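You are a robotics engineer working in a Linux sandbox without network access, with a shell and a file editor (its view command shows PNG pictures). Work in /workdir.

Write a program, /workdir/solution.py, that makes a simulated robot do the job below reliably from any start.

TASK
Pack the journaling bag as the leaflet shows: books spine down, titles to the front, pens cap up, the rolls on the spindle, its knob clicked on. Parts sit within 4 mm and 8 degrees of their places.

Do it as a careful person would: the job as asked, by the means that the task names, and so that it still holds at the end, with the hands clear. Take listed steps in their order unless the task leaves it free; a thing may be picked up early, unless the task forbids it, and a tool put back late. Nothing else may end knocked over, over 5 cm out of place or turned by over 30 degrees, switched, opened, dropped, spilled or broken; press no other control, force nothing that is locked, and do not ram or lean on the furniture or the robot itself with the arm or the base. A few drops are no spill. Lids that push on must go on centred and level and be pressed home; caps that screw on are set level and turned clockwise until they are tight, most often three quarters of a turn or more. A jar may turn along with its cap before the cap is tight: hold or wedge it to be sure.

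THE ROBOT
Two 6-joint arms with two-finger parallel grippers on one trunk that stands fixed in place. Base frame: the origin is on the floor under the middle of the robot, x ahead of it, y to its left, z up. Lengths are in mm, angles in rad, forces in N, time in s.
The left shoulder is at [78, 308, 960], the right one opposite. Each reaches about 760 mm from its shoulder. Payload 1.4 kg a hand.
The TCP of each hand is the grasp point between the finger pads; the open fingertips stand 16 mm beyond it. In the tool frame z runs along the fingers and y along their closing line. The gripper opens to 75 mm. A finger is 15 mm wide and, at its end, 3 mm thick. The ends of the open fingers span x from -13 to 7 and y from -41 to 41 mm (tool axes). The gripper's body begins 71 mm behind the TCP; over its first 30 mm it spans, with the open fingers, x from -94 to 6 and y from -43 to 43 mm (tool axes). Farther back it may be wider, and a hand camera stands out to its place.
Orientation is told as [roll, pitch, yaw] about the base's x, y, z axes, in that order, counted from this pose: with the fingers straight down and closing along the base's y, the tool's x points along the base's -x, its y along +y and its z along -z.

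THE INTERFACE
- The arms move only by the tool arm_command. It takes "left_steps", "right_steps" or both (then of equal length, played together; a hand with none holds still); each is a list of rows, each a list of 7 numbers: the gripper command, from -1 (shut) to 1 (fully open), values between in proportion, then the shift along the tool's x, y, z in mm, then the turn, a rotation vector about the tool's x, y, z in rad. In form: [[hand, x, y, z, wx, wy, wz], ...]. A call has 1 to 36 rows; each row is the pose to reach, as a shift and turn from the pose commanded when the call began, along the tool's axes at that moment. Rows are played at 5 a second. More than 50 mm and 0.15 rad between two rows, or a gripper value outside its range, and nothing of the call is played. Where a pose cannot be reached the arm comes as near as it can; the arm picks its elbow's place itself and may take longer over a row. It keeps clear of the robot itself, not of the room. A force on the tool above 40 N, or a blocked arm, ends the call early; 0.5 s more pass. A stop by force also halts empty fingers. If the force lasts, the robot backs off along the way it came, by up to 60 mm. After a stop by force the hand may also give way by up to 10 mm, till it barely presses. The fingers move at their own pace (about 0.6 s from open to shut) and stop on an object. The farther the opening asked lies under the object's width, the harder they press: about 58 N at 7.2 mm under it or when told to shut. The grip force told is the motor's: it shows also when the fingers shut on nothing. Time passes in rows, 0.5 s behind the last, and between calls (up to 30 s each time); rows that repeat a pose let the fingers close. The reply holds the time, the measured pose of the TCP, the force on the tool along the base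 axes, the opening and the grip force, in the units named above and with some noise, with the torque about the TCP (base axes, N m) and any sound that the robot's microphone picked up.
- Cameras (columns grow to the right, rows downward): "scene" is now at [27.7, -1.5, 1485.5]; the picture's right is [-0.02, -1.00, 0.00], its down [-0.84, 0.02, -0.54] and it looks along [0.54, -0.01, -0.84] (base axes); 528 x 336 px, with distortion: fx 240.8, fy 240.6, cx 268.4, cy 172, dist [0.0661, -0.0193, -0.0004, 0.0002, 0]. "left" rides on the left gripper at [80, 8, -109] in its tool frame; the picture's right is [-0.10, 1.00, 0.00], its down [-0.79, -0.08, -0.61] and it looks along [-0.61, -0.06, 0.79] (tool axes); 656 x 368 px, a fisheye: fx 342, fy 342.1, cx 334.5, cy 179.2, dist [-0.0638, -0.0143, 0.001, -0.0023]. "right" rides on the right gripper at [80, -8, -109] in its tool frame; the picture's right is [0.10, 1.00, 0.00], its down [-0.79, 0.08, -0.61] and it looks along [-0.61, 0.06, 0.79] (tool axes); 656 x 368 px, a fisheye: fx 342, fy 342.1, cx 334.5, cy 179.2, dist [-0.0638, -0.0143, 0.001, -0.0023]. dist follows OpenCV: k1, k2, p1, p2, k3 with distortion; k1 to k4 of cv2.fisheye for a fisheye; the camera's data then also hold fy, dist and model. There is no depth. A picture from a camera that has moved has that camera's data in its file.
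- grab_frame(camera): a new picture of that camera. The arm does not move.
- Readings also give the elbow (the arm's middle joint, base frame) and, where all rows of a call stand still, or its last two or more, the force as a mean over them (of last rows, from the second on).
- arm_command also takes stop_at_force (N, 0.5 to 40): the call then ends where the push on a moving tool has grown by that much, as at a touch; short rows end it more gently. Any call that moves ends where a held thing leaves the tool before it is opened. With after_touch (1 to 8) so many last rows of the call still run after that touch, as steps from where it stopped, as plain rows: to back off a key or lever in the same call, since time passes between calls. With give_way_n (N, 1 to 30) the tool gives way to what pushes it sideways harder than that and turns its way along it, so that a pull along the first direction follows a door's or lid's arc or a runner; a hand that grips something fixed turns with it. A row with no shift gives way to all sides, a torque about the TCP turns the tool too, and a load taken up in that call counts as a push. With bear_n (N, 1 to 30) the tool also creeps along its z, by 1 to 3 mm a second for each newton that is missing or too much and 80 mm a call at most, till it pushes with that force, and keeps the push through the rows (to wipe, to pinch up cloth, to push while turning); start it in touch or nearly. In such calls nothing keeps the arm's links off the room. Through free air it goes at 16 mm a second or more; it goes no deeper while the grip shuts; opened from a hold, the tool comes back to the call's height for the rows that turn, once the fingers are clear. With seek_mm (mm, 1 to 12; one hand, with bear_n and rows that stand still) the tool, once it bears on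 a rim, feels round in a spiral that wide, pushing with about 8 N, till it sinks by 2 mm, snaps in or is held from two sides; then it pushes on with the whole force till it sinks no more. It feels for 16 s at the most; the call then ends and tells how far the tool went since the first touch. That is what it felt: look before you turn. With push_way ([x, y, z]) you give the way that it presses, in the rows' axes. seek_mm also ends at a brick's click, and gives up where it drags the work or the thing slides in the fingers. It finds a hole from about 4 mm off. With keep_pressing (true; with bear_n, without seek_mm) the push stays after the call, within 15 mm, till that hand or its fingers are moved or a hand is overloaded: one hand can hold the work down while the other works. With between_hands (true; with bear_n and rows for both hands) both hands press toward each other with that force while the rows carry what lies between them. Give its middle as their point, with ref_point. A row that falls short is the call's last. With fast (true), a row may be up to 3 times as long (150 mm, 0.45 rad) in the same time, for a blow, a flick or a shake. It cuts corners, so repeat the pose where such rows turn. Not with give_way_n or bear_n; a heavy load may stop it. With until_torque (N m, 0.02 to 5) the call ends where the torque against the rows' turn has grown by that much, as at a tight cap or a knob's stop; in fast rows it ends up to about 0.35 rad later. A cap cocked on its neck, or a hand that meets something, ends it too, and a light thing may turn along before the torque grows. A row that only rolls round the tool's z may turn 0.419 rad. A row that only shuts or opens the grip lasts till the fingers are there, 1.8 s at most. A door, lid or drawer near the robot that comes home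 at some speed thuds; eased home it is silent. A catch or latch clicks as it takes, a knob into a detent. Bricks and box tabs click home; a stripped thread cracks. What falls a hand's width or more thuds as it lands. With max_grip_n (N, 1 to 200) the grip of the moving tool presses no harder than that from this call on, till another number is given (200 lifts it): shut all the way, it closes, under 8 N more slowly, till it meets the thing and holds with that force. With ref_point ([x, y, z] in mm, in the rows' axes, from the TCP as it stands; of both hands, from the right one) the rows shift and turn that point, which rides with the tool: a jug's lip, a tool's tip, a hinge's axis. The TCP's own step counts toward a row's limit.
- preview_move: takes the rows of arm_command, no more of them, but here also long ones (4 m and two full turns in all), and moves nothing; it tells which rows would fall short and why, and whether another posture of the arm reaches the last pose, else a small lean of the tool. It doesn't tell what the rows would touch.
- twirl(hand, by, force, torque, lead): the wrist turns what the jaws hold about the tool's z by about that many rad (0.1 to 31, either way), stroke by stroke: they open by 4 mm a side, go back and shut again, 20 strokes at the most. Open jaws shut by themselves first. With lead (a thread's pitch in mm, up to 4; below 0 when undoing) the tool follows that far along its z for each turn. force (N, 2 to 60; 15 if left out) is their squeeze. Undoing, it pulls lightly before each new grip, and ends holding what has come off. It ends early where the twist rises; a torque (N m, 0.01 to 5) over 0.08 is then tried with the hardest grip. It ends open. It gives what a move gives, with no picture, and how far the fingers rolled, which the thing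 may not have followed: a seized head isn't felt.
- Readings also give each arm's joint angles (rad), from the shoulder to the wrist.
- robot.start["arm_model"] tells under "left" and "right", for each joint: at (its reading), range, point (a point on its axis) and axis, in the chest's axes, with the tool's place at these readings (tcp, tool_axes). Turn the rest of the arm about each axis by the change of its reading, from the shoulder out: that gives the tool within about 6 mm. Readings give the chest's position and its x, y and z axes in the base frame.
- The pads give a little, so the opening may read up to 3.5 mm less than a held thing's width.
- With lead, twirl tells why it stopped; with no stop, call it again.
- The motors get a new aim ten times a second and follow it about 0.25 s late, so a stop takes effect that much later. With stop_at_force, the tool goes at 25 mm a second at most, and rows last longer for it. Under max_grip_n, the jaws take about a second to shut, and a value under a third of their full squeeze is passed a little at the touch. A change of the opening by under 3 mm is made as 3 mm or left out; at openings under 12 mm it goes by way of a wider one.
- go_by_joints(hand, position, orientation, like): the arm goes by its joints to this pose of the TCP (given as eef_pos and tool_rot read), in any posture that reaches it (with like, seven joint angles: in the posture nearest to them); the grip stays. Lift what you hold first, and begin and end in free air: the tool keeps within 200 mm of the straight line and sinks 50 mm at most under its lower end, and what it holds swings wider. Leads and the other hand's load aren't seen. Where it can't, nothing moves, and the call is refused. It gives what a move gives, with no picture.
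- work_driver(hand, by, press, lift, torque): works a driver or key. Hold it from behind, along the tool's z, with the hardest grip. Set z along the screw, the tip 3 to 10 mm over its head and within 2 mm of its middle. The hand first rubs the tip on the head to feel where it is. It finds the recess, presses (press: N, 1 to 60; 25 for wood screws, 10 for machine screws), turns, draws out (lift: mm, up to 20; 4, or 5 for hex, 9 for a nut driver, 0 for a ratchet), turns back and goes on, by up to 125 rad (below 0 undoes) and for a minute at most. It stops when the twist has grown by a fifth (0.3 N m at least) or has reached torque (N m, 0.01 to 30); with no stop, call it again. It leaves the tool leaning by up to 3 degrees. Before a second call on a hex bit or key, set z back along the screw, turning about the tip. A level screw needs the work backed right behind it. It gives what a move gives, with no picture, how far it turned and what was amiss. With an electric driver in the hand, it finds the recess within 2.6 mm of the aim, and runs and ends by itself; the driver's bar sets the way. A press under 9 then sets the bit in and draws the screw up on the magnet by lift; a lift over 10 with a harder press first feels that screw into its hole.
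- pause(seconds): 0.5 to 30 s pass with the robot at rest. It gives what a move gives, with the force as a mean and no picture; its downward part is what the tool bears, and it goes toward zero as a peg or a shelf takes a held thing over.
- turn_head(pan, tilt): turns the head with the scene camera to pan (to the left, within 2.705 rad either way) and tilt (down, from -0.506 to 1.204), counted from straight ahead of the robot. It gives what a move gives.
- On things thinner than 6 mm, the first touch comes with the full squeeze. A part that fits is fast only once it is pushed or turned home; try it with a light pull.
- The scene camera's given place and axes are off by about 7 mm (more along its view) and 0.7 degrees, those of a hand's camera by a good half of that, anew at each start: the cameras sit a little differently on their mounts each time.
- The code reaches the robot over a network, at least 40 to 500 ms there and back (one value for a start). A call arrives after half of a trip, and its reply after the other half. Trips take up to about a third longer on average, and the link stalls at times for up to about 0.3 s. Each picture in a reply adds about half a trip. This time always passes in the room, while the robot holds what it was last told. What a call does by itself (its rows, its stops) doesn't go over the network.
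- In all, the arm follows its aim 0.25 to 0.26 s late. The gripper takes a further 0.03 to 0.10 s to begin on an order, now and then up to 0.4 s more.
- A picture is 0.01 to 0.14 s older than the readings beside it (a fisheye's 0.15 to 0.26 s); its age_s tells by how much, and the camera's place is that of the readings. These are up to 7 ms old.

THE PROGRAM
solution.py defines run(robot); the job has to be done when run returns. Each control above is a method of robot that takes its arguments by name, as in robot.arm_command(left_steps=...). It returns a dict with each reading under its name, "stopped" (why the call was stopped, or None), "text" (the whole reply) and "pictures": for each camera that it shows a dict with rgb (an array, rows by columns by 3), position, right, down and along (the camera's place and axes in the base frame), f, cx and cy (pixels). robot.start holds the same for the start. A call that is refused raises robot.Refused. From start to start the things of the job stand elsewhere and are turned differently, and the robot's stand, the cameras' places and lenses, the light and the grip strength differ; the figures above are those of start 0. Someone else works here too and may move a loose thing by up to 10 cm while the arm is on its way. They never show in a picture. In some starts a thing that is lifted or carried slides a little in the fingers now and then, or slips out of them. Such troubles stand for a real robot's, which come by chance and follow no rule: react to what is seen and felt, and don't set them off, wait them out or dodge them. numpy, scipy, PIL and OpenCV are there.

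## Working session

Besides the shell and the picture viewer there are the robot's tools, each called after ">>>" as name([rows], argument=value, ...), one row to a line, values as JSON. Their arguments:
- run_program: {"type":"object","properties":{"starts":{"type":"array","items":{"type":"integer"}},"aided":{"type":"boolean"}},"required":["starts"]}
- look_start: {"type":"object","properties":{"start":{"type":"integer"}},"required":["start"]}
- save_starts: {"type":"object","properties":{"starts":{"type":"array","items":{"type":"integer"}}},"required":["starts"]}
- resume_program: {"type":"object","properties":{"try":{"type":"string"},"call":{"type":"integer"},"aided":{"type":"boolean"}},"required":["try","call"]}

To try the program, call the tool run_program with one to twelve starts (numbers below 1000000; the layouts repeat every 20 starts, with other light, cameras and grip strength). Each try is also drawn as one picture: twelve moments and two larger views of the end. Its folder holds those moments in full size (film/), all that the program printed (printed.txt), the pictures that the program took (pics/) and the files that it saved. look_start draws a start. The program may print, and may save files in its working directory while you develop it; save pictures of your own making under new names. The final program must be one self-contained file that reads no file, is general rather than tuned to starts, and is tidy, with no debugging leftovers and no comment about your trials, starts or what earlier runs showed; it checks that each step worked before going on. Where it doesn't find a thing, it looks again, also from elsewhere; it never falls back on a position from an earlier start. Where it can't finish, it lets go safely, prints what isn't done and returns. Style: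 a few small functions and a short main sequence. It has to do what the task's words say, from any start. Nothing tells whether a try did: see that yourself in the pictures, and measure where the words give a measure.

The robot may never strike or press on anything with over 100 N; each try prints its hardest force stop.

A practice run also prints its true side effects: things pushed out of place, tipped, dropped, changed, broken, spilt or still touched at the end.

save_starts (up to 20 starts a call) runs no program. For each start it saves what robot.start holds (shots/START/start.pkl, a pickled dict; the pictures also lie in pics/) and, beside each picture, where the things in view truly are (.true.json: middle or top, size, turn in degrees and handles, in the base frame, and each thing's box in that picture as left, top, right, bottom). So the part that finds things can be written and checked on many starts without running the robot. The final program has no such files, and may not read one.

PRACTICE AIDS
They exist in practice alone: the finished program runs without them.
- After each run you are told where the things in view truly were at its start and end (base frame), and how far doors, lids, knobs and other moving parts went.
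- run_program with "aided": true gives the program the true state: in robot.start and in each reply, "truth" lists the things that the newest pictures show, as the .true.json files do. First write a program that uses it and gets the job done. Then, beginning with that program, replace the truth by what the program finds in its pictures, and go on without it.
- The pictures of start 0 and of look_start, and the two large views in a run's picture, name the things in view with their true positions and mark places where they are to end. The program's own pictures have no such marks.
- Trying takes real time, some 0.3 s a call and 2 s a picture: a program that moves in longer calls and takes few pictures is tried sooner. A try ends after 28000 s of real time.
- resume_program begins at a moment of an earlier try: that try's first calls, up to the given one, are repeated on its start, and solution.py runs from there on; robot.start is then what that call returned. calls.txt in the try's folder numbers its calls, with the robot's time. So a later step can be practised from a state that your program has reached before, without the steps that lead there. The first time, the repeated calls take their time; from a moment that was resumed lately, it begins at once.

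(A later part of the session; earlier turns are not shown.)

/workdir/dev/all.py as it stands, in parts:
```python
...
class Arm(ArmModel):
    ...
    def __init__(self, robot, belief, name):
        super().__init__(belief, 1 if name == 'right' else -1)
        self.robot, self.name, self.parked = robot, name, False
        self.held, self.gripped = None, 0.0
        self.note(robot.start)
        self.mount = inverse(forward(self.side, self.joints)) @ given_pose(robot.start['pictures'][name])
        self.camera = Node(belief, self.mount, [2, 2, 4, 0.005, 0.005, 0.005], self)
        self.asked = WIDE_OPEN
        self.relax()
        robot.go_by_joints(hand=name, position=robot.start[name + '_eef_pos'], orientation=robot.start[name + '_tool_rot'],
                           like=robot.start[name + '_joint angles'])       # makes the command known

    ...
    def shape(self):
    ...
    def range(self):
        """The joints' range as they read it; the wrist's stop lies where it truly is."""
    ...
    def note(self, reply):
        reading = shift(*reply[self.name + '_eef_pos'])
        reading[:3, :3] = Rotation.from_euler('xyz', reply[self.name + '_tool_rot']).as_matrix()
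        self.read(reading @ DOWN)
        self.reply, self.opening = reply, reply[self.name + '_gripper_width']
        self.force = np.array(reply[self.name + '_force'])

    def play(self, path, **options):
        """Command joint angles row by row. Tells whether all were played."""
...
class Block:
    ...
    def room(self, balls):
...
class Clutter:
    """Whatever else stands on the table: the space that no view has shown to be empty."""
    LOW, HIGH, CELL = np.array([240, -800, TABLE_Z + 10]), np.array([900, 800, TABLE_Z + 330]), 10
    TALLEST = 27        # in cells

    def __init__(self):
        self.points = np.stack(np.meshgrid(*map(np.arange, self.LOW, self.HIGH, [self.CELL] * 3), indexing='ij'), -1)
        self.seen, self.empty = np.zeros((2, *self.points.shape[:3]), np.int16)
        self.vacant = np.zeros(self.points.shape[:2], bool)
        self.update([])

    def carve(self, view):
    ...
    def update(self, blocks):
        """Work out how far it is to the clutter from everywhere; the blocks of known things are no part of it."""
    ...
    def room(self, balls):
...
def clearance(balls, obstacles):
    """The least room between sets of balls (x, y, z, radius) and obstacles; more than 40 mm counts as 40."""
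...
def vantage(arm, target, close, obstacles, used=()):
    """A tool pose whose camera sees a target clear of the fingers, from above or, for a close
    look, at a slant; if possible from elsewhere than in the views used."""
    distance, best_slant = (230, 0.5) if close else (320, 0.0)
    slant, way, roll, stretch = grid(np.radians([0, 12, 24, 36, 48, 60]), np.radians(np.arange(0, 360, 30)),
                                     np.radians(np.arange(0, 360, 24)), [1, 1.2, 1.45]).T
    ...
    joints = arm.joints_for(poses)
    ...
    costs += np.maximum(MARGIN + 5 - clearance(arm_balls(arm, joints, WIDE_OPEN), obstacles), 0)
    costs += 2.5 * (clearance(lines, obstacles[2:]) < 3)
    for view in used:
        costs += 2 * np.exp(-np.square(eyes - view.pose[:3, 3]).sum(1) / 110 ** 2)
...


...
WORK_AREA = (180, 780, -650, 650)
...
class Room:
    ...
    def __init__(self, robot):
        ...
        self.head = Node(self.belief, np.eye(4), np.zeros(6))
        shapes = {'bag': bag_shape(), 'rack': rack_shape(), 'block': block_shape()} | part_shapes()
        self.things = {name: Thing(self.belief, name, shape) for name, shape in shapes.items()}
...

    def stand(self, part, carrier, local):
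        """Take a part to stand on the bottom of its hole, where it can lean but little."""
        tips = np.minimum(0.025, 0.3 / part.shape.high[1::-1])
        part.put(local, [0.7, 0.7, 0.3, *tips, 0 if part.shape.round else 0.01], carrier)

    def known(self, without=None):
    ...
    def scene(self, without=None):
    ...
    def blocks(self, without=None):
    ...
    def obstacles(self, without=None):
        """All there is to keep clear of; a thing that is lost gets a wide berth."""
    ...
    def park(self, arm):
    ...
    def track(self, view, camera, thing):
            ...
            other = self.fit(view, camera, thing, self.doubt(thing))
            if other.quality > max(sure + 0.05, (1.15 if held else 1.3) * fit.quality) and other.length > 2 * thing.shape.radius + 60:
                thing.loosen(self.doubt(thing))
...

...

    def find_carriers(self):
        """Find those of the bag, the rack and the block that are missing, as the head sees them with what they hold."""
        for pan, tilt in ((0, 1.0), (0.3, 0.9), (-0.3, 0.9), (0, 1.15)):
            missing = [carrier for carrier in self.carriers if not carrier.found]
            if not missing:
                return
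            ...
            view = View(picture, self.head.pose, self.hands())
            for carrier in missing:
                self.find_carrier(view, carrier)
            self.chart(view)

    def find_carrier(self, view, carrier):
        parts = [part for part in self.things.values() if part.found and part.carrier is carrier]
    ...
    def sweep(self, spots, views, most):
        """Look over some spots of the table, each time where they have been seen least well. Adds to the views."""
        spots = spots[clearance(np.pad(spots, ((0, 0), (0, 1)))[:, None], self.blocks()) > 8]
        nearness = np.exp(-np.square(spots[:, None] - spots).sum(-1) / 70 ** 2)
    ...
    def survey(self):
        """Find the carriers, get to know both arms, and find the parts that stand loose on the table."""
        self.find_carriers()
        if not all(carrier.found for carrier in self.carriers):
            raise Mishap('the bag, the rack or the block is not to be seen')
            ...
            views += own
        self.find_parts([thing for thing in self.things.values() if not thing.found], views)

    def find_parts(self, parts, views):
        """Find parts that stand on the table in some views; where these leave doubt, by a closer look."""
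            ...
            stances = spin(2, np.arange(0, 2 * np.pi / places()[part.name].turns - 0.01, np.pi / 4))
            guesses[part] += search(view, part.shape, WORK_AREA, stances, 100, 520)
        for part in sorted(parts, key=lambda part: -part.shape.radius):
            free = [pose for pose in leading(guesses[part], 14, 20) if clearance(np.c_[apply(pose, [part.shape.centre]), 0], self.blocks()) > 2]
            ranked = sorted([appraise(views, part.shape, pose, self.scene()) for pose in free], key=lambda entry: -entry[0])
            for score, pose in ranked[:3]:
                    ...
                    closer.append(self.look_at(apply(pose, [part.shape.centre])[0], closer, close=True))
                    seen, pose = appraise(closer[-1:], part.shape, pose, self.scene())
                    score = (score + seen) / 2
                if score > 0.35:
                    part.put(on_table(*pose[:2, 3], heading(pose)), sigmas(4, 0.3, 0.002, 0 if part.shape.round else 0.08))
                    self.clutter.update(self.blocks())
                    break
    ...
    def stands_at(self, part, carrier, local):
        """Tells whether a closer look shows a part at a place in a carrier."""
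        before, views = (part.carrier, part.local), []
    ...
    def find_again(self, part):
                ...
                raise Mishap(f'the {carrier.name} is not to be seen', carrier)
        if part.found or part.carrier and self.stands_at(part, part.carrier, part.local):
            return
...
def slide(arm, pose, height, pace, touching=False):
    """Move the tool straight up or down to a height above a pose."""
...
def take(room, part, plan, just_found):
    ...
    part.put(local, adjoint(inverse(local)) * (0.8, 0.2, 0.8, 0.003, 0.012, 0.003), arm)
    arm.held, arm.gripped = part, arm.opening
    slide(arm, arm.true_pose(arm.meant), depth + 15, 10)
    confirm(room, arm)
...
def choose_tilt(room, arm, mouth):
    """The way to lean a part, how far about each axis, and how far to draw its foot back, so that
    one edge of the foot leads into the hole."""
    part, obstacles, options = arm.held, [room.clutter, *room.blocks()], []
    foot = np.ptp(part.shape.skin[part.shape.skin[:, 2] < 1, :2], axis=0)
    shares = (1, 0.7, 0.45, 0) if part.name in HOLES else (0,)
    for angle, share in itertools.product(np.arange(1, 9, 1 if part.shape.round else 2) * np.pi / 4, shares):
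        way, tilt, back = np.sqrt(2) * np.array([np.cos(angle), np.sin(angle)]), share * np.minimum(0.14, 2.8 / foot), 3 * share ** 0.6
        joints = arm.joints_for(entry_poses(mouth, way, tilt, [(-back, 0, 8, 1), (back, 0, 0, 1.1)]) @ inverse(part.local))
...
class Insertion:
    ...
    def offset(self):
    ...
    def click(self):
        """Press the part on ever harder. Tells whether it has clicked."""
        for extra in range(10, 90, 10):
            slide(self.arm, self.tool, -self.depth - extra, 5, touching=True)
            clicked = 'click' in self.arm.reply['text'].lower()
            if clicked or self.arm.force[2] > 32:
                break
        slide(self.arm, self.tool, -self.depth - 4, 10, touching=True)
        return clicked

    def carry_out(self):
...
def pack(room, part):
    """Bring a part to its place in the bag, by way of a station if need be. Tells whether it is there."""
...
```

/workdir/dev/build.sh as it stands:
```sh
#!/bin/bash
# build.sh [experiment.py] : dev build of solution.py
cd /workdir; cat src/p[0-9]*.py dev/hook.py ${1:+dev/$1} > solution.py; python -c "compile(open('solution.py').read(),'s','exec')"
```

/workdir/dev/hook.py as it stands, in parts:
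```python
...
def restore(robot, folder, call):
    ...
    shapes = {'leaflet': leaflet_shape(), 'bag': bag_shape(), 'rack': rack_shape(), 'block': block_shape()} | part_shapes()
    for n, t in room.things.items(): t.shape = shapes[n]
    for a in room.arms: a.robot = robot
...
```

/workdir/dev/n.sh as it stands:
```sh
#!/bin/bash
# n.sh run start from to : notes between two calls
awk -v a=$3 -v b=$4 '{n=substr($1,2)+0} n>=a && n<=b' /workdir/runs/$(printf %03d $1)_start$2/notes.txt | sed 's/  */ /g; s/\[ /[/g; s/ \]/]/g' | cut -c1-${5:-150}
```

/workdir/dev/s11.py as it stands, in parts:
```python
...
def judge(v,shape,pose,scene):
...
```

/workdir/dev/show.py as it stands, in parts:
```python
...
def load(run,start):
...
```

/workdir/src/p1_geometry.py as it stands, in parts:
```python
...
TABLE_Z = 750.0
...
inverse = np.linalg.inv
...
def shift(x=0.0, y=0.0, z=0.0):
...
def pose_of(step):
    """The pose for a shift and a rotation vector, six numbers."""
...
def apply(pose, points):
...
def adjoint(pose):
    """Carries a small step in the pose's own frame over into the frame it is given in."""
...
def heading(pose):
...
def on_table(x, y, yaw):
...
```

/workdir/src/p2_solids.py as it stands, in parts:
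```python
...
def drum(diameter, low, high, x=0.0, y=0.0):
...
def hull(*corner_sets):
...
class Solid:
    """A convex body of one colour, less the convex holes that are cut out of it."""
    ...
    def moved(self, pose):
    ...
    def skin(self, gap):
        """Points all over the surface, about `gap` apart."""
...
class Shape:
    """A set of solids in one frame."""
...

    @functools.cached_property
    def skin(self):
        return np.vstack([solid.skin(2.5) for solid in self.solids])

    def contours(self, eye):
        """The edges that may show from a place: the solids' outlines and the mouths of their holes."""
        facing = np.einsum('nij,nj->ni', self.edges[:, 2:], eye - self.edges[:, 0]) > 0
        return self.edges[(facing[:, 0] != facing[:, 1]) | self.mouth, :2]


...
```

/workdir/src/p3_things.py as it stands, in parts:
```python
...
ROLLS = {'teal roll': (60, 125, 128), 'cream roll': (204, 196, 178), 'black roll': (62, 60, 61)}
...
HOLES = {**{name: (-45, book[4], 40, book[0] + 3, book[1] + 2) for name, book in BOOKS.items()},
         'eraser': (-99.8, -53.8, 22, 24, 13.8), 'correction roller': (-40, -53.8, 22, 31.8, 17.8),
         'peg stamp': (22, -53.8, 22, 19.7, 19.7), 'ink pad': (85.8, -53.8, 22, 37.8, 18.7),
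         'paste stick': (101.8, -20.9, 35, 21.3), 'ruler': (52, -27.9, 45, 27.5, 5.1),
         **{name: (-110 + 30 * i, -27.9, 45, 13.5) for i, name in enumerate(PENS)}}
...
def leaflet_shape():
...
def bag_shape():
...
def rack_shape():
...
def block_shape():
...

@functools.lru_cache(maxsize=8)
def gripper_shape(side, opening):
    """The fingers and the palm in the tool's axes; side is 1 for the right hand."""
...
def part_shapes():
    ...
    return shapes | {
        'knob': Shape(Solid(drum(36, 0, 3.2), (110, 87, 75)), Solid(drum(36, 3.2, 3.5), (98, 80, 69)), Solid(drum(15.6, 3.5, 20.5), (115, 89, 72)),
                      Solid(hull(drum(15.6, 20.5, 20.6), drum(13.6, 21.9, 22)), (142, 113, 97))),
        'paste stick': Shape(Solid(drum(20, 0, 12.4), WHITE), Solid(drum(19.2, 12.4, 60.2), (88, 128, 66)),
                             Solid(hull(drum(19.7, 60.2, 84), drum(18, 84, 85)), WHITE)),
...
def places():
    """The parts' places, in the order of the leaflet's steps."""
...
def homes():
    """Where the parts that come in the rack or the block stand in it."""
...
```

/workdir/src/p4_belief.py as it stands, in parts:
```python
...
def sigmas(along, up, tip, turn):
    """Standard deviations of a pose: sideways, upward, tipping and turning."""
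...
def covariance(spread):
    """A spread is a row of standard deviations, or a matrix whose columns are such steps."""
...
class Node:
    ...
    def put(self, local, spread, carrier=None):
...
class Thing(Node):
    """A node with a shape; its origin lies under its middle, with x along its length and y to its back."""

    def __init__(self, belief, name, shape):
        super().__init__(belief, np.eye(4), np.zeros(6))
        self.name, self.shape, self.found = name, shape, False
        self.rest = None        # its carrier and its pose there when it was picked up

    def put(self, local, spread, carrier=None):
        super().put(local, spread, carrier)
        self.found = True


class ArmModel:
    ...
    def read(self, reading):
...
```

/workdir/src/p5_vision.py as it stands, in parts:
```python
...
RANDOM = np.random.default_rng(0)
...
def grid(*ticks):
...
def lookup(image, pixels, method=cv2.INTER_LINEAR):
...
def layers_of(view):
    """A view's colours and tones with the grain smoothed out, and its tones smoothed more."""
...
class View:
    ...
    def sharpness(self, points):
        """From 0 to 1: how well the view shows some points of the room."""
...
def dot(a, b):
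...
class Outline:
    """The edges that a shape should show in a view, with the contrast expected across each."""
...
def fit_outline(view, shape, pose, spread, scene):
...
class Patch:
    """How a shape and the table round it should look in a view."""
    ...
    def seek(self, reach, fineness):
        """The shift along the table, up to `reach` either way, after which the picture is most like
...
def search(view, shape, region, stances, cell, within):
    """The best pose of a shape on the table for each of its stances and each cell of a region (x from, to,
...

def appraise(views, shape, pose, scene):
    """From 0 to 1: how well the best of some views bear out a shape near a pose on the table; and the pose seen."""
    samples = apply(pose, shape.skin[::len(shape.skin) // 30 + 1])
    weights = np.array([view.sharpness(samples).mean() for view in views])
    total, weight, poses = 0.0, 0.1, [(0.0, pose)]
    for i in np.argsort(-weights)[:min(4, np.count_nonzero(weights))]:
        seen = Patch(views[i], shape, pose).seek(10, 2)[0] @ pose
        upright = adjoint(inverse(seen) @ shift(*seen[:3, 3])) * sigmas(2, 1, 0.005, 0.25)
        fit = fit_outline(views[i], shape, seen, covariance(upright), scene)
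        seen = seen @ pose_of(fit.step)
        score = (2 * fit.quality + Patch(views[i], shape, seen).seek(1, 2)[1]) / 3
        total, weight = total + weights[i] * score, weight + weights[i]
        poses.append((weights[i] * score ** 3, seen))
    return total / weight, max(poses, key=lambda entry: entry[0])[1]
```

View /workdir/v/a.png

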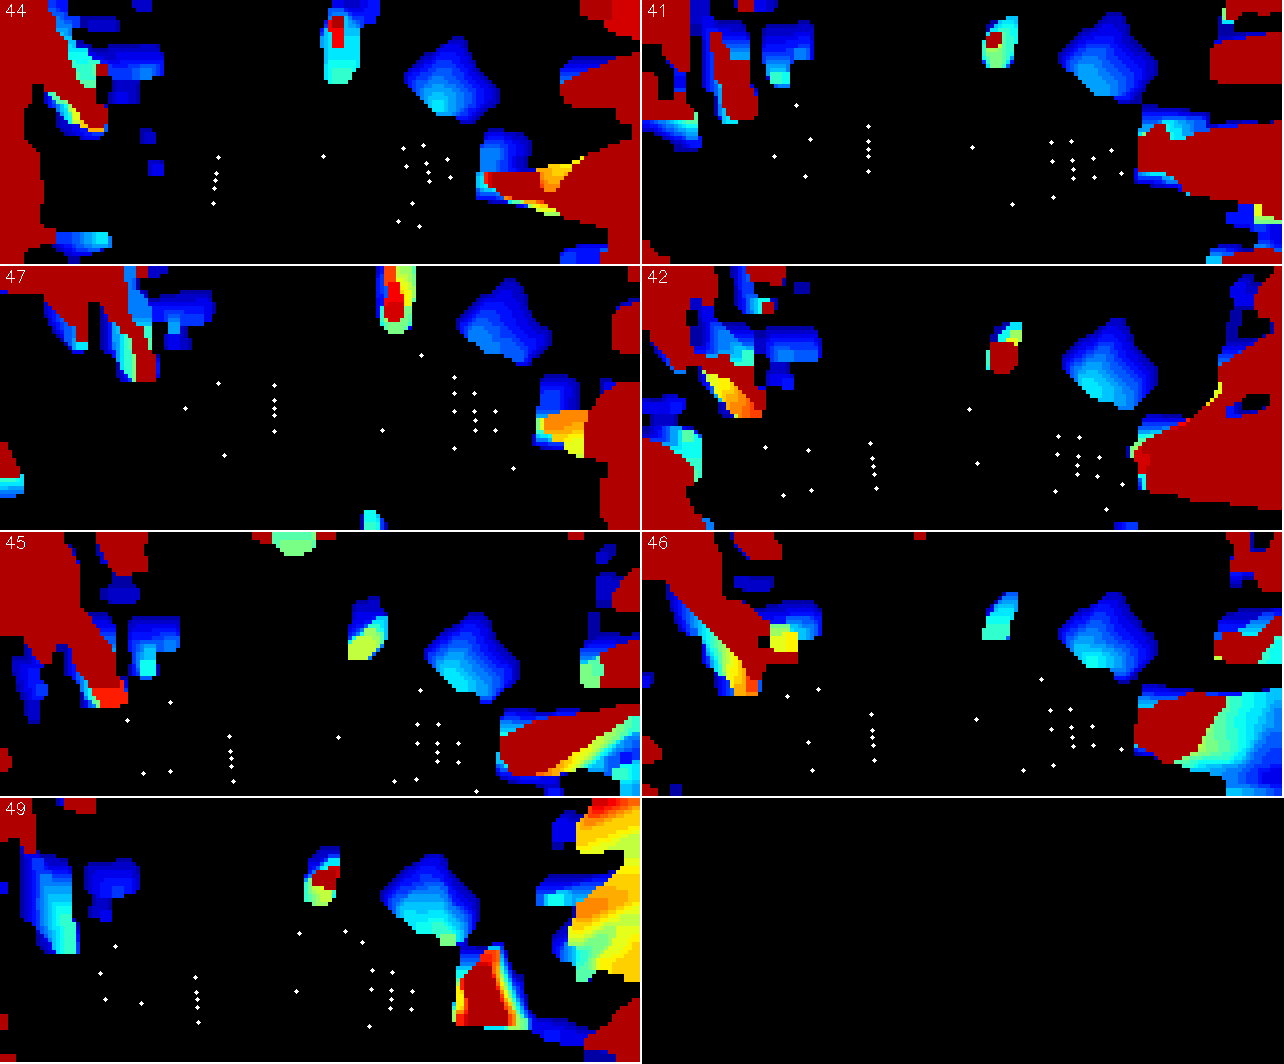

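```bash
cd /workdir; cat > dev/sub.py <<'E'
def sub(f,a,b):
    import glob
    p,=glob.glob(f'/workdir/src/{f}*'); s=open(p).read(); assert s.count(a)==1,(f,a,s.count(a)); open(p,'w').write(s.replace(a,b))
E
cd dev; python - <<'E'
from sub import sub
# knob model
sub('p3','''        'knob': Shape(Solid(drum(36, 0, 3.2), (110, 87, 75)), Solid(drum(36, 3.2, 3.5), (98, 80, 69)), Solid(drum(15.6, 3.5, 20.5), (115, 89, 72)),
                      Solid(hull(drum(15.6, 20.5, 20.6), drum(13.6, 21.9, 22)), (142, 113, 97))),
''','''        'knob': Shape(Solid(drum(36.2, 0, 3.2), (100, 80, 68)), Solid(drum(36.2, 3.2, 3.5), (84, 70, 62)),
                      Solid(hull(drum(16.7, 3.5, 10), drum(16.2, 19.5, 19.6), drum(13.8, 20.7, 20.8)), (92, 74, 64))),
''')
sub('p3','''@functools.lru_cache(maxsize=8)
def gripper_shape''','''@functools.cache
def lit_knob_shape():
    """The knob as it looks from afar, where no hand shades it."""
    return Shape(Solid(drum(36, 0, 3.2), (110, 87, 75)), Solid(drum(36, 3.2, 3.5), (98, 80, 69)), Solid(drum(15.6, 3.5, 20.5), (115, 89, 72)),
                 Solid(hull(drum(15.6, 20.5, 20.6), drum(13.6, 21.9, 22)), (142, 113, 97)))


@functools.lru_cache(maxsize=8)
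def gripper_shape''')
sub('p4','''        self.name, self.shape, self.found = name, shape, False
''','''        self.name, self.shape, self.found, self.ever_found = name, shape, False, False
''')
sub('p4','''        self.found = True
''','''        self.found = self.ever_found = True
''')
sub('p4','''    """A node with a shape; its origin lies under its middle, with x along its length and y to its back."""''','''    """A node with a shape; its origin lies at its foot, with x along its length and y to its back."""''')
sub('p5','''def appraise(views, shape, pose, scene):
    """From 0 to 1: how well the best of some views bear out a shape near a pose on the table; and the pose seen."""
    samples = apply(pose, shape.skin[::len(shape.skin) // 30 + 1])
    weights = np.array([view.sharpness(samples).mean() for view in views])
    total, weight, poses = 0.0, 0.1, [(0.0, pose)]
    for i in np.argsort(-weights)[:min(4, np.count_nonzero(weights))]:
        seen = Patch(views[i], shape, pose).seek(10, 2)[0] @ pose
        upright = adjoint(inverse(seen) @ shift(*seen[:3, 3])) * sigmas(2, 1, 0.005, 0.25)
        fit = fit_outline(views[i], shape, seen, covariance(upright), scene)
        seen = seen @ pose_of(fit.step)
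        score = (2 * fit.quality + Patch(views[i], shape, seen).seek(1, 2)[1]) / 3
        total, weight = total + weights[i] * score, weight + weights[i]
        poses.append((weights[i] * score ** 3, seen))
    return total / weight, max(poses, key=lambda entry: entry[0])[1]''','''def best_views(views, shape, pose):
    """The views that show a shape at a pose best, with weights that add up to less than 1."""
    samples = apply(pose, shape.skin[::len(shape.skin) // 30 + 1])
    weights = np.array([view.sharpness(samples).mean() for view in views])
    best = np.argsort(-weights)[:min(4, np.count_nonzero(weights))]
    return [(views[i], weights[i] / (weights[best].sum() + 0.1)) for i in best]


def appraise(views, shape, pose, scene):
    """From 0 to 1: how well some views bear out a shape near a pose on the table; and the pose seen."""
    total, poses = 0.0, [(0.0, pose)]
    for view, weight in best_views(views, shape, pose):
        seen = Patch(view, shape, pose).seek(10, 2)[0] @ pose
        upright = adjoint(inverse(seen) @ shift(*seen[:3, 3])) * sigmas(2, 1, 0.005, 0.25)
        fit = fit_outline(view, shape, seen, covariance(upright), scene)
        seen = seen @ pose_of(fit.step)
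        score = (2 * fit.quality + Patch(view, shape, seen).seek(1, 2)[1]) / 3
        total += weight * score
        poses.append((weight * score ** 3, seen))
    return total, max(poses, key=lambda entry: entry[0])[1]


def retrace(views, shape, pose, scene):
    """From 0 to 1: how well the edges in some views, be they ever so faint, run along a shape's outline near a pose."""
    total, steps = 0.0, np.pad(grid(*[np.arange(-10.0, 11)] * 2), ((0, 0), (0, 4)))
    for view, weight in best_views(views, shape, pose):
        outline = Outline(view, shape, pose, scene, most=100)
        if len(outline.weights) >= 8:
            down, across = np.gradient(cv2.GaussianBlur(layers_of(view)[1][..., 0], (0, 0), 0.4))
            ways = cv2.GaussianBlur(np.dstack([across ** 2 - down ** 2, 2 * across * down, across ** 2 + down ** 2]), (0, 0), 0.8)
            ways, (x, y) = lookup(ways, outline.moved(steps)), outline.normals.T
            total += weight * (dot(ways[..., :2], np.c_[x * x - y * y, 2 * x * y]) / (ways[..., 2] + 0.012 ** 2)).mean(1).max()
    return total''')
sub('p7','TALLEST = 27 ','TALLEST = 17 ')
sub('p7','np.array([900, 800, TABLE_Z + 330])','np.array([900, 800, TABLE_Z + 240])')
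sub('p7','''    costs += 2.5 * (clearance(lines, obstacles[2:]) < 3)
''','''    costs += 2.5 * (clearance(lines, obstacles[2:]) < 3) + RANDOM.uniform(0, 0.3, len(costs))
''')
# room
sub('p8',"shapes = {'bag': bag_shape(), 'rack': rack_shape(), 'block': block_shape()} | part_shapes()","shapes = {'bag': bag_shape(), 'rack': rack_shape(), 'block': block_shape(), 'leaflet': leaflet_shape()} | part_shapes()")
sub('p8','''            if other.quality > max(sure + 0.05, (1.15 if held else 1.3) * fit.quality) and other.length > 2 * thing.shape.radius + 60:''',
'''            needed = max(sure + 0.05, (1.15 if held else 1.3) * fit.quality, fit.quality + 0.08)
            if other.quality > needed and other.length > 2 * thing.shape.radius + 60:''')
sub('p8','''    def find_carriers(self):
        """Find those of the bag, the rack and the block that are missing, as the head sees them with what they hold."""
        for pan, tilt in ((0, 1.0), (0.3, 0.9), (-0.3, 0.9), (0, 1.15)):
            missing = [carrier for carrier in self.carriers if not carrier.found]
''','''    def find_large(self, things):
        """Find those of some large things that are missing, as the head sees them with what they hold."""
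        for pan, tilt in ((0, 1.0), (0.3, 0.9), (-0.3, 0.9), (0, 1.15)):
            missing = [thing for thing in things if not thing.found]
''')
sub('p8','''            for carrier in missing:
                self.find_carrier(view, carrier)
''','''            for thing in missing:
                self.find_with_load(view, thing)
''')
sub('p8','def find_carrier(self, view, carrier):','def find_with_load(self, view, carrier):')
sub('p8','''        self.find_carriers()
        if not all''','''        self.find_large([self.things['leaflet'], *self.carriers])
        if not all''')
sub('p8','''        self.find_carriers()
        for carrier''','''        self.find_large(missing)
        for carrier''')
sub('p8','self.blocks()) > 8]','self.blocks()) > 14]')
sub('p8','self.find_parts([thing for thing in self.things.values() if not thing.found], views)','self.find_parts([self.things[name] for name in places() if name not in homes()], views)')
sub('p8','''            guesses[part] += search(view, part.shape, WORK_AREA, stances, 100, 520)''','''            guesses[part] += search(view, lit_knob_shape() if part.name == 'knob' else part.shape, WORK_AREA, stances, 100, 520)''')
sub('p8','''[appraise(views, part.shape, pose, self.scene()) for pose in free]''','''[self.judge(part, views, pose) for pose in free]''')
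sub('p8','''appraise(closer[-1:], part.shape, pose, self.scene())''','''self.judge(part, closer[-1:], pose)''')
sub('p8','''                    part.put(on_table(*pose[:2, 3], heading(pose)), sigmas(4, 0.3, 0.002, 0 if part.shape.round else 0.08))
''','''                    self.stand(part, None, on_table(*pose[:2, 3], heading(pose)))
''')
sub('p8','''        """Take a part to stand on the bottom of its hole, where it can lean but little."""
        tips = np.minimum(0.025, 0.3 / part.shape.high[1::-1])
        part.put(local, [0.7, 0.7, 0.3, *tips, 0 if part.shape.round else 0.01], carrier)
''','''        """Take a part to stand on the table, or on the bottom of its hole, where it can lean but little."""
        if carrier is None:
            part.put(local, sigmas(4, 0.3, 0.002, 0 if part.shape.round else 0.08))
        else:
            tips = np.minimum(0.025, 0.3 / part.shape.high[1::-1])
            part.put(local, [0.7, 0.7, 0.3, *tips, 0 if part.shape.round else 0.01], carrier)
''')
sub('p8','''    def find_parts(self, parts, views):''','''    def judge(self, part, views, pose):
        """Appraise a part near a pose. The knob is as brown as the table, so the run of its edges counts as well."""
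        if part.name != 'knob':
            return appraise(views, part.shape, pose, self.scene())
        score, pose = appraise(views, lit_knob_shape(), pose, self.scene())
        return (score + retrace(views, part.shape, pose, self.scene())) / 2, pose

    def find_parts(self, parts, views):''')
sub('p8','''shows a part at a place in a carrier."""''','''shows a part at a place in a carrier, or on the table."""''')
sub('p8','if part.found or part.carrier and self.stands_at(','if part.found or part.ever_found and self.stands_at(')
# arms: sounds
sub('p6','''        self.held, self.gripped = None, 0.0
''','''        self.held, self.gripped, self.snapped = None, 0.0, False
''')
sub('p6','''        self.force = np.array(reply[self.name + '_force'])
''','''        self.force = np.array(reply[self.name + '_force'])
        self.snapped |= any(sound in reply.get('text', '').partition('heard')[2] for sound in ('snap', 'click'))
''')
sub('p9','''    part, obstacles, options = arm.held, [room.clutter, *room.blocks()], []
    foot = np.ptp(part.shape.skin[part.shape.skin[:, 2] < 1, :2], axis=0)
    shares = (1, 0.7, 0.45, 0) if part.name in HOLES else (0,)
''','''    part, obstacles, options = arm.held, [room.clutter, *room.blocks()], []
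    foot = np.ptp(part.shape.skin[part.shape.skin[:, 2] < 1, :2], axis=0)
    most = np.full(2, -0.14) if part.name == 'knob' else np.minimum(0.14, 2.8 / foot)
    shares = (0,) if part.name in ROLLS else (1, 0.7, 0.45, 0)
''')
sub('p9','share * np.minimum(0.14, 2.8 / foot), 3 *','share * most, 3 *')
sub('p9','''    one edge of the foot leads into the hole."""''','''    one edge of the foot leads into the hole. The knob has the hole itself, and leans the other way."""''')
sub('p9','''        """Press the part on ever harder. Tells whether it has clicked."""
        for extra in range(10, 90, 10):
            slide(self.arm, self.tool, -self.depth - extra, 5, touching=True)
            clicked = 'click' in self.arm.reply['text'].lower()
            if clicked or self.arm.force[2] > 32:
                break
        slide(self.arm, self.tool, -self.depth - 4, 10, touching=True)
        return clicked
''','''        """Press the part on ever harder. Tells whether it was heard to snap on, or else holds against a light pull."""
        for extra in range(20, 90, 10):
            if not self.arm.snapped and self.arm.force[2] < 30:
                slide(self.arm, self.tool, -self.depth - extra, 5, touching=True)
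        slide(self.arm, self.tool, -self.depth - 4, 10, touching=True)
        if self.arm.snapped:
            return True
        seated = self.offset[2]
        slide(self.arm, self.tool, seated + 12, 4, touching=True)
        fast = self.offset[2] < seated + 4
        slide(self.arm, self.tool, seated - 2, 4, touching=True)
        return fast
''')
sub('p9','''    arm.held, arm.gripped = part, arm.opening
''','''    arm.held, arm.gripped, arm.snapped = part, arm.opening, False
''')
E
export OMP_NUM_THREADS=1 OPENBLAS_NUM_THREADS=1; cat > x.py <<'E'
from s25 import *
C=pickle.load(open('/tmp/kc.pkl','rb')); out=[]; t0=time.time()
for (st,at,views),A in zip(S,C):
    sc=[(s+retrace(views,SH['knob'],q,[]))/2 for s,q in A]; tr=[i for i,(s,q) in enumerate(A) if np.linalg.norm(q[:2,3]-at)<16]
    f=sorted([round(sc[i],2) for i in range(len(A)) if i not in tr])
    out.append(f'{st}:{sc[tr[0]]:.2f}/{f[-1]}/{f[-2]}')
print(' '.join(out),time.time()-t0)
D=load(17,42); print([l for e in D['log'] for l in e[2].get('text','').split('\n') if 'heard' in l]); print(D['log'][195][2].keys())
E
python x.py
```

```text
33:0.53/0.27/0.24 36:0.56/0.26/0.2 37:0.54/0.32/0.24 38:0.57/0.25/0.22 40:0.45/0.21/0.2 43:0.57/0.26/0.22 20:0.47/0.42/0.21 21:0.44/0.28/0.2 22:0.51/0.43/0.24 23:0.46/0.46/0.2 24:0.44/0.46/0.29 25:0.53/0.44/0.16 27:0.51/0.45/0.18 28:0.50/0.43/0.3 29:0.41/0.28/0.17 30:0.61/0.29/0.2 31:0.48/0.44/0.3 32:0.54/0.44/0.26 34:0.42/0.24/0.21 35:0.44/0.21/0.16 44:0.45/0.22/0.22 44a:0.45/0.24/0.24 44b:0.49/0.22/0.16 44c:0.42/0.23/0.22 44d:0.47/0.28/0.27 4.289318084716797
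['heard: snap']
dict_keys(['stopped', 'text', 'time_s', 'left_eef_pos', 'left_tool_rot', 'left_force', 'left_wrist_torque', 'left_gripper_width', 'left_finger_force', 'left_joint angles', 'left_elbow', 'right_eef_pos', 'right_tool_rot', 'right_force', 'right_wrist_torque', 'right_gripper_width', 'right_finger_force', 'right_joint angles', 'right_elbow', "left joints allow a turn about the tool's z of", 'chest position', 'chest axes', 'head pan, tilt', 'heard', 'pictures'])
```

```bash
cd /workdir/dev; python - <<'E'
from sub import sub
sub('p6',"any(sound in reply.get('text', '').partition('heard')[2] for sound in ('snap', 'click'))","any(sound in str(reply.get('heard')) for sound in ('snap', 'click'))")
E
cat > e6.py <<'E'

TRIES = 4
def experiment(robot):
    room = restore(robot, '017_start41', 203)
    for t in room.things.values(): t.ever_found = t.found
    for a in room.arms: a.snapped = False
    c = room.clutter; n = c.points.shape[2]; c.seen, c.empty = c.seen[..., :n].copy(), c.empty[..., :n].copy()
    room.things['leaflet'] = Thing(room.belief, 'leaflet', leaflet_shape()); c.update(room.blocks())
    room.find_large([room.things['leaflet']])
    for name in list(places())[7:]:
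        if not pack(room, room.things[name]):
            print('FAILED', name)
            if any(a.held for a in room.arms): return
    for arm in room.arms: room.park(arm)
E
sed -i "s/for n, t in room.things.items(): t.shape = shapes\[n\]/for n, t in room.things.items(): t.shape = shapes[n]/" hook.py; ./build.sh e6.py; sed -n 203,204p ../runs/017_start41/calls.txt | cut -c1-100
```

```text
203 488.6 s grab_frame
204 494.9 s arm_command
```

>>> resume_program(try="017_start41", call=203)

```text
start 41: the program ran to its end; ended at 1799 s after 435 calls; force stops 0; side effects: kit ruler is still touched; picture: runs/018_start41/film.png
truly, at the start (base frame, mm): journaling bag middle [524.0, -32.0, 805.0], turned -91.0 degrees; ticket album middle [464.0, 230.0, 796.0], turned -91.0 degrees; pocket diary middle [502.0, 230.0, 802.0], turned -91.0 degrees; sketchbook middle [540.0, 229.0, 808.0], turned -91.0 degrees; travel journal middle [578.0, 228.0, 816.0], turned -91.0 degrees; felt pen middle [494.0, -283.0, 823.0], turned -87.0 degrees; felt pen middle [537.0, -229.0, 823.0], turned -87.0 degrees; felt pen middle [451.0, -337.0, 823.0], turned -87.0 degrees; felt pen middle [540.0, -280.0, 823.0], turned -87.0 degrees; felt pen middle [496.0, -335.0, 823.0], turned -87.0 degrees; short ruler middle [495.0, -231.0, 831.0], turned -87.0 degrees; paste stick middle [448.0, -285.0, 810.0], turned -87.0 degrees; sleeved eraser middle [399.0, -236.0, 798.0], turned -87.0 degrees; correction roller middle [517.0, -381.0, 786.0], turned 46.0 degrees; peg stamp middle [379.0, -130.0, 780.0], turned -25.0 degrees; small ink pad middle [459.0, -404.0, 777.0], turned 174.0 degrees
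truly, at the end (base frame, mm): journaling bag middle [526.0, -39.0, 805.0], turned -92.0 degrees; ticket album middle [528.0, 8.0, 805.0], turned -92.0 degrees; pocket diary middle [545.0, 4.0, 811.0], turned -92.0 degrees; sketchbook middle [563.0, 3.0, 817.0], turned -92.0 degrees; travel journal middle [585.0, 5.0, 825.0], turned -92.0 degrees; felt pen middle [494.0, -283.0, 823.0], turned -87.0 degrees; felt pen middle [537.0, -229.0, 823.0], turned -87.0 degrees; felt pen middle [450.0, -337.0, 823.0], turned -86.0 degrees; felt pen middle [540.0, -280.0, 823.0], turned -87.0 degrees; felt pen middle [496.0, -335.0, 823.0], turned -87.0 degrees; short ruler middle [481.0, -101.0, 1021.0], turned -91.0 degrees; paste stick middle [501.0, -141.0, 812.0], turned -77.0 degrees; sleeved eraser middle [496.0, 62.0, 817.0], turned -92.0 degrees; correction roller middle [473.0, 2.0, 819.0], turned 88.0 degrees; peg stamp middle [472.0, -60.0, 813.0], turned 88.0 degrees; small ink pad middle [470.0, -122.0, 814.0], turned 88.0 degrees
Trying again: the knob does not go in.
Trying again: the eraser is not where it was.
Trying again: the eraser is not to be seen.
Trying again: the eraser is not to be seen.
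Trying again: the eraser is not to be seen.
FAILED eraser
Trying again: the bag is not where it was.
Trying again: the bag is not where it was.
Trying again: the bag is not where it was.
FAILED ruler
end real 2538s cpu 220s rss 318 {'arm_command': 1982, 'turn_head': 7, 'grab_frame': 344}
```

```bash
cd /workdir/dev; ./n.sh 18 41 203 330 140 | grep -v "look\|appraise"
```

```text
[206] ===== knob
[206] PLAN knob left 1.8 w17 [-5.5 1.5 22.5] [0.7 -0.2 -0.7] bag [85. 32.]
[213] taken 16.3 [1.4 0.1 1. 0. 0.7 -0.]
[213] insertion cost 0.6 gap 0
[216] move [-3. 0. 9. 1.] [-0. -1.4] [-8. -8.] xyz [-2.2 0.3 6.5] deg [-10.9 0.4 -0.2] F [3.3 -2.5 -0.3]
[218] move [-3. 0. -7. 1.] [-0. -1.4] [-8. -8.] xyz [1. 3. -1.] deg [-11.7 -0.4 0.] F [0.8 0.7 3.3]
[219] move [3.4 0. -11. 0.] [-0. -1.4] [-8. -8.] xyz [5.6 -2.3 -0.5] deg [-1.1 -1.4 0.2] F [-1.4 1.4 2.6]
[220] move [0. 0. -14. 0.] [-0. -1.4] [-8. -8.] xyz [5.9 -2.6 -0.7] deg [-1. -1.6 0.1] F [-0.4 0.8 3.8]
[220] ENTER knob False
[221] slide 12 [-1.7 -1.2 12.8] [-3.8 2.7 -0.3]
[222] move [-3. 0. 9. 1.] [-0. -1.4] [-8. -8.] xyz [-1.3 0.7 7.4] deg [-11. 0.4 -0.2] F [2.5 -1.6 -0.1]
[224] move [-3. 0. -7. 1.] [-0. -1.4] [-8. -8.] xyz [1.3 2.3 0.2] deg [-12. -0.9 -0.1] F [1.3 -0.7 2.2]
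[225] move [2.6 0. -11. 0.] [-0. -1.4] [-8. -8.] xyz [4.9 -0.7 0.4] deg [-1. -1.5 0.2] F [-2.9 3.2 -0.4]
[226] move [0. 0. -14. 0.] [-0. -1.4] [-8. -8.] xyz [5.4 -1.1 0.2] deg [-1.1 -1.9 0.2] F [1.9 -1.3 2.8]
[226] ENTER knob False
[227] slide 12 [-0.2 -0.6 14.5] [-1.7 1.1 -0.5]
[228] move [-3. 0. 9. 1.] [1. 1.] [-8. -8.] xyz [-3.5 -1.8 7.6] deg [7.3 -7.7 0.2] F [1.6 0. 0.1]
[230] move [-3. 0. -7. 1.] [1. 1.] [-8. -8.] xyz [-0.1 -1.7 0.3] deg [8.1 -8.8 0.] F [-0.8 0.8 1.4]
[231] move [3.3 0. -11. 0.] [1. 1.] [-8. -8.] xyz [9.1 0. 0.6] deg [0.3 -2.4 -0.5] F [-0.5 0.4 1.1]
[232] move [0. 0. -14. 0.] [1. 1.] [-8. -8.] xyz [9.3 0.4 1.1] deg [0. -2.6 -0.2] F [3.6 -3. 2.3]
[232] ENTER knob False
[233] slide 12 [1.4 1.5 10.5] [0.8 -0.7 -1.1]
[234] move [-3. 0. 9. 1.] [1.4 -0.] [-8. -8.] xyz [-1.7 4.5 9.2] deg [0.2 -11.1 0.2] F [1.3 -1.1 -0.7]
[236] move [-3. 0. -7. 1.] [1.4 -0.] [-8. -8.] xyz [-2.2 0.1 -1.3] deg [-0.1 -12.3 -0.] F [-1.3 1.5 1.9]
[237] move [1.7 0. -11. 0.] [1.4 -0.] [-8. -8.] xyz [-1.4 -0.9 -2.] deg [0.3 -0.2 0.2] F [-5.1 3.8 2.3]
[238] move [0. 0. -14. 0.] [1.4 -0.] [-8. -8.] xyz [-1.4 0.3 -1.9] deg [-0.1 -0.4 0.] F [0.6 0.3 1.1]
[238] ENTER knob False
[239] slide 12 [0.8 -0.3 16.7] [-2.3 1.4 -1.6]
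[240] move [-3. 0. 9. 1.] [-0. -1.4] [-8. -8.] xyz [-0.6 2.6 8.1] deg [-11. -0.2 0.] F [3.1 -2.4 -0.4]
[242] move [-3. 0. -7. 1.] [-0. -1.4] [-8. -8.] xyz [2.2 3.3 0.] deg [-11.6 -0.6 0.1] F [-2. 1.7 2.4]
[243] move [2. 0. -11. 0.] [-0. -1.4] [-8. -8.] xyz [6.1 -0.2 0.3] deg [-1.1 -1.7 0.3] F [-3.1 2.8 0.4]
[244] move [0. 0. -14. 0.] [-0. -1.4] [-8. -8.] xyz [6.3 -0.7 0.3] deg [-1. -1.8 0.3] F [0.8 -1. 2.7]
[244] ENTER knob False
[245] slide 12 [1.5 -1.3 11.2] [-2.5 2. -0.9]
[246] move [-3. 0. 9. 1.] [1. -1.] [-8. -8.] xyz [-1.5 -1.8 9.3] deg [-8.1 -8.1 -0.4] F [3.2 -1.3 -0.3]
[248] move [-3. 0. -7. 1.] [1. -1.] [-8. -8.] xyz [0.4 1.6 0.4] deg [-8.5 -9. 0.1] F [-1.2 0.7 0.8]
[249] move [3.5 0. -11. 0.] [1. -1.] [-8. -8.] xyz [10. 1. 1.] deg [-1. -2.4 0.3] F [-1.9 2. 0.4]
[250] move [0. 0. -14. 0.] [1. -1.] [-8. -8.] xyz [10. 0.7 1.4] deg [-0.8 -3. 0.3] F [3.7 -2.1 1.9]
[250] ENTER knob False
[251] slide 12 [1.6 -0.7 18.] [-0.2 0.8 -1.4]
[251] MISHAP the knob does not go in
[252] slide 80 [-1.9 -0.8 83.1] [-0.1 -0.7 0.1]
[257] insertion cost 0.8 gap 5
[261] move [-3. 0. 9. 1.] [1.4 -0.] [-8. -8.] xyz [-3.4 2.4 1.1] deg [0.2 -10.3 0.2] F [2.1 -1.9 -0.2]
[263] move [-3. 0. -7. 1.] [1.4 -0.] [-8. -8.] xyz [-3.3 0.5 -5.5] deg [0. -11.6 -0.] F [0.1 0.4 -0.1]
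[264] move [3.9 0. -11. 0.] [1.4 -0.] [-8. -8.] xyz [-2.3 -0.7 -8.2] deg [0.3 1.3 0.1] F [-5.1 4.1 1.]
[265] move [0. 0. -14. 0.] [1.4 -0.] [-8. -8.] xyz [-2.2 0.5 -7.6] deg [-0.1 0.5 -0.1] F [1. -0.2 2.6]
[265] ENTER knob True
[266] slide -30 [-1.8 1.3 -9.8] [-5.5 4.9 7.1]
[267] slide -40 [-1.6 1.1 -10.4] [-5.2 3.9 9.3]
[268] slide -50 [-1.5 0.8 -11.2] [-7.3 6.5 11.8]
[269] slide -60 [-0.3 -0.2 -11.6] [-7. 6.3 13.9]
[270] TEXT heard: snap
[270] slide -70 [8.9 -7.6 -13.1] [-5.5 5.4 11.]
[271] slide -14 [0.8 -3.1 -8.8] [-2.9 1. -3.2]
[271] CLICK True xyz [2.7 -2.5 -8.8] deg [-0.7 -1.2 -0.3] F [-2.9 1. -3.2]
[274] PACKED knob [1.1 0.5 0.5] [0.4 -0.1]
[274] ===== eraser
[274] PLAN eraser right 1.9 w22 [0. -3.1 53.4] [0. 0.4 -0.9] bag [-99.8 -53.8]
[282] taken 18.7 [12.6 -0.8 -13.3 -0. -6.4 0.]
[282] insertion cost 3.1 gap 10
[285] move [-3. 0. 9. 1.] [1. 1.] [8. 8.] xyz [-3.4 -2. 20.3] deg [-7.2 8.4 0.2] F [1.3 1.8 2.2]
[287] move [-3. 0. -7. 1.] [1. 1.] [8. 8.] xyz [-1.7 -0.4 -10.4] deg [-7.8 7.9 -0.1] F [0.6 1.6 4.8]
[288] move [3.8 0. -11. 0.] [1. 1.] [8. 8.] xyz [3.6 5.7 -10.2] deg [0.3 0.4 -0.4] F [-0.1 0.3 3.5]
[289] move [0. 0. -14. 0.] [1. 1.] [8. 8.] xyz [2.6 5.8 -10.1] deg [1.1 -0.2 -0.3] F [-0.2 -2.4 3.5]
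[289] ENTER eraser True
[290] slide -12 [4.7 -2. -10.1] [-2.3 -4. 0.6]
[290] SINK eraser True xyz [2.5 5.7 -9.8] deg [0.9 -0.4 -0.3] F [-2.3 -4. 0.6]
[293] MISHAP the eraser is not where it was
[294] slide 80 [0.4 -1.3 76.2] [2.2 0.4 -0.7]
[307] MISSING eraser [476.1 68.] -91.0
```

View /workdir/runs/018_start41/film.png

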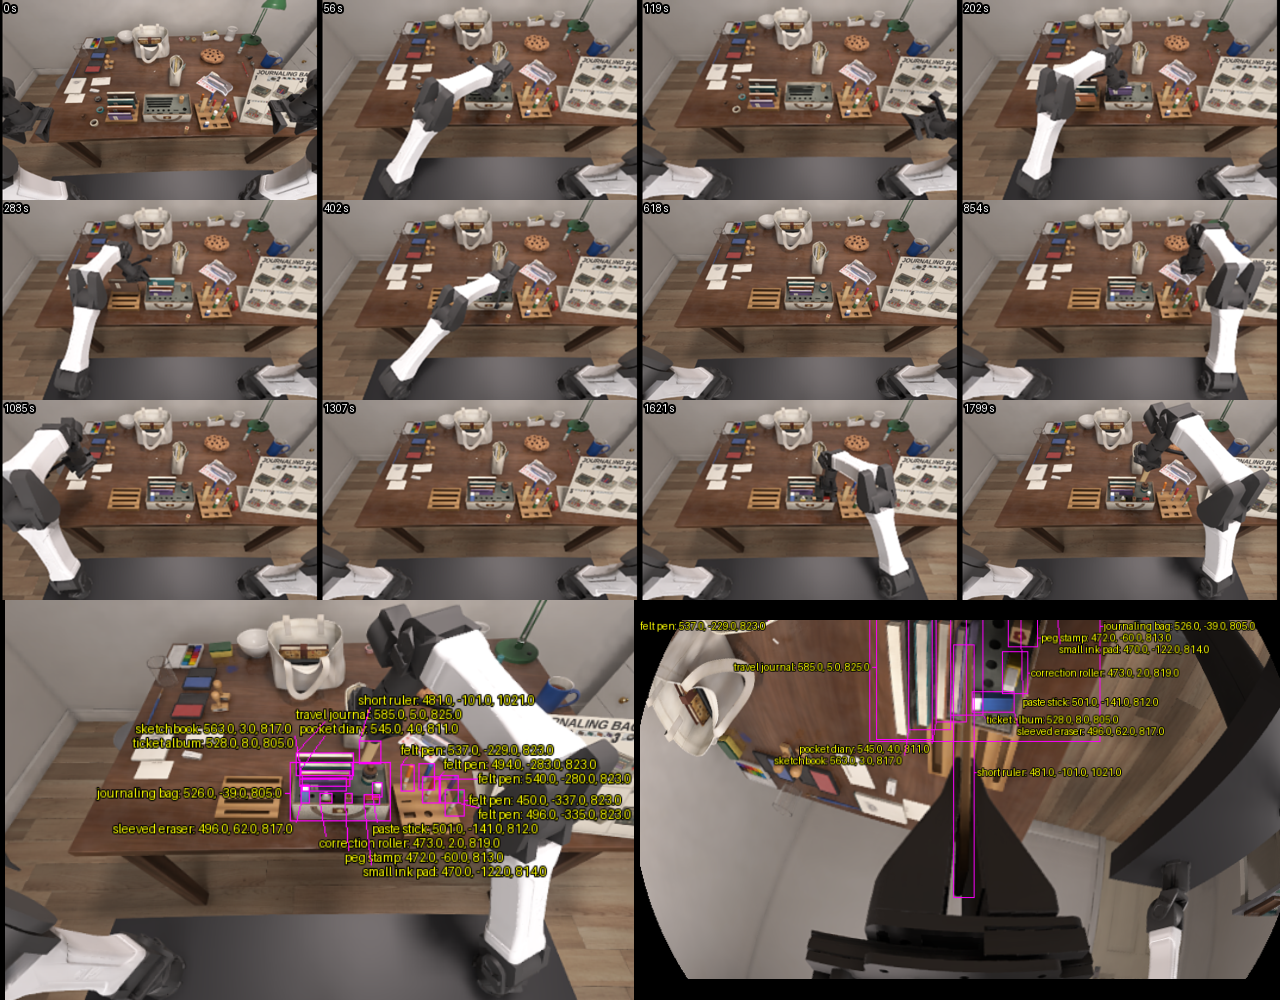

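```bash
cd /workdir/dev; export OMP_NUM_THREADS=1 OPENBLAS_NUM_THREADS=1; ./n.sh 18 41 274 293 170 | grep look;  ls ../runs/018_start41/pics | head -5; rm -f ../v/a.png; python show.py 18 41 2 1 277 279 282 284 286 293
```

```text
[274] look l bag:0.59/605/3.0 block:0.39>0.47/319/6.9 knob:0.45/300/2.0 ink pa:0.62/70/0.3 leafle:0.39>0.42/414/2.4
[277] look r bag:0.53/1082/4.5 rack:0.37>0.55/188/7.5 block:0.50/921/1.7 eraser:0.70/229/0.2 correc:0.63/99/2.9 peg st:0.40>0.55/310/2.5 ink pa:0.57/225/0.7 leafle:0.14>0
[279] look r bag:0.59/743/0.8 rack:0.39>0.51/116/7.2 block:0.45/1085/0.8 eraser:0.61/254/0.1 correc:0.65/99/0.1 peg st:0.51/303/0.7 ink pa:0.60/212/0.1 leafle:0.14>0.50/3
[282] look r bag:0.49/1004/1.2 rack:0.38>0.53/169/8.8 block:0.49/949/0.8 eraser:0.48>0.63/262/11.5 correc:0.58/102/0.3 peg st:0.56/321/0.3 ink pa:0.63/217/0.2 leafle:0.13
[284] look r bag:0.66/1767/5.5 rack:0.50/1477/1.5 eraser:0.61/264/0.6
[286] look r bag:0.61/2027/1.6 rack:0.47/1507/1.2 eraser:0.49>0.53/251/2.8
[293] look r bag:0.61/1906/0.3 rack:0.48/1542/0.7 eraser:0.21>0.26/152/2.5
239_left.json
239_left.png
242_scene.json
242_scene.png
244_left.jsonTraceback (most recent call last):
  File "/workdir/dev/show.py", line 30, in <module>
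    tile([draw(D,c,float(a[3]),bare,crop) for c in list(map(int,a[4:])) or [s['call'] for s in D['shots']]],int(a[2]))
          ~~~~^^^^^^^^^^^^^^^^^^^^^^^^^^^
  File "/workdir/dev/show.py", line 18, in draw
    try: v,o=outlines(D,c)
             ~~~~~~~~^^^^^
  File "/workdir/dev/show.py", line 15, in outlines
    v,sc=view_of(D,call)
         ~~~~~~~^^^^^^^^
  File "/workdir/dev/show.py", line 13, in view_of
    s=shot(D,call); return View(picture(D,call),s['camera'],[(gripper_shape(a,round(w,1)),p) for a,w,p in s['arms']]),{n:(SH[n],p) for n,p in s['poses'].items()}
                                ~~~~~~~^^^^^^^^
  File "/workdir/dev/show.py", line 9, in picture
    f=files[sum(e is not None and e[0]=='grab_frame' for e in D['log'][:call])-1]; assert cam in f.split('/')[-1]
                                                                                          ^^^^^^^^^^^^^^^^^^^^^^^
AssertionError
```

View /workdir/v/a.png

```text
The path /workdir/v/a.png does not exist. Please provide a valid path.
```

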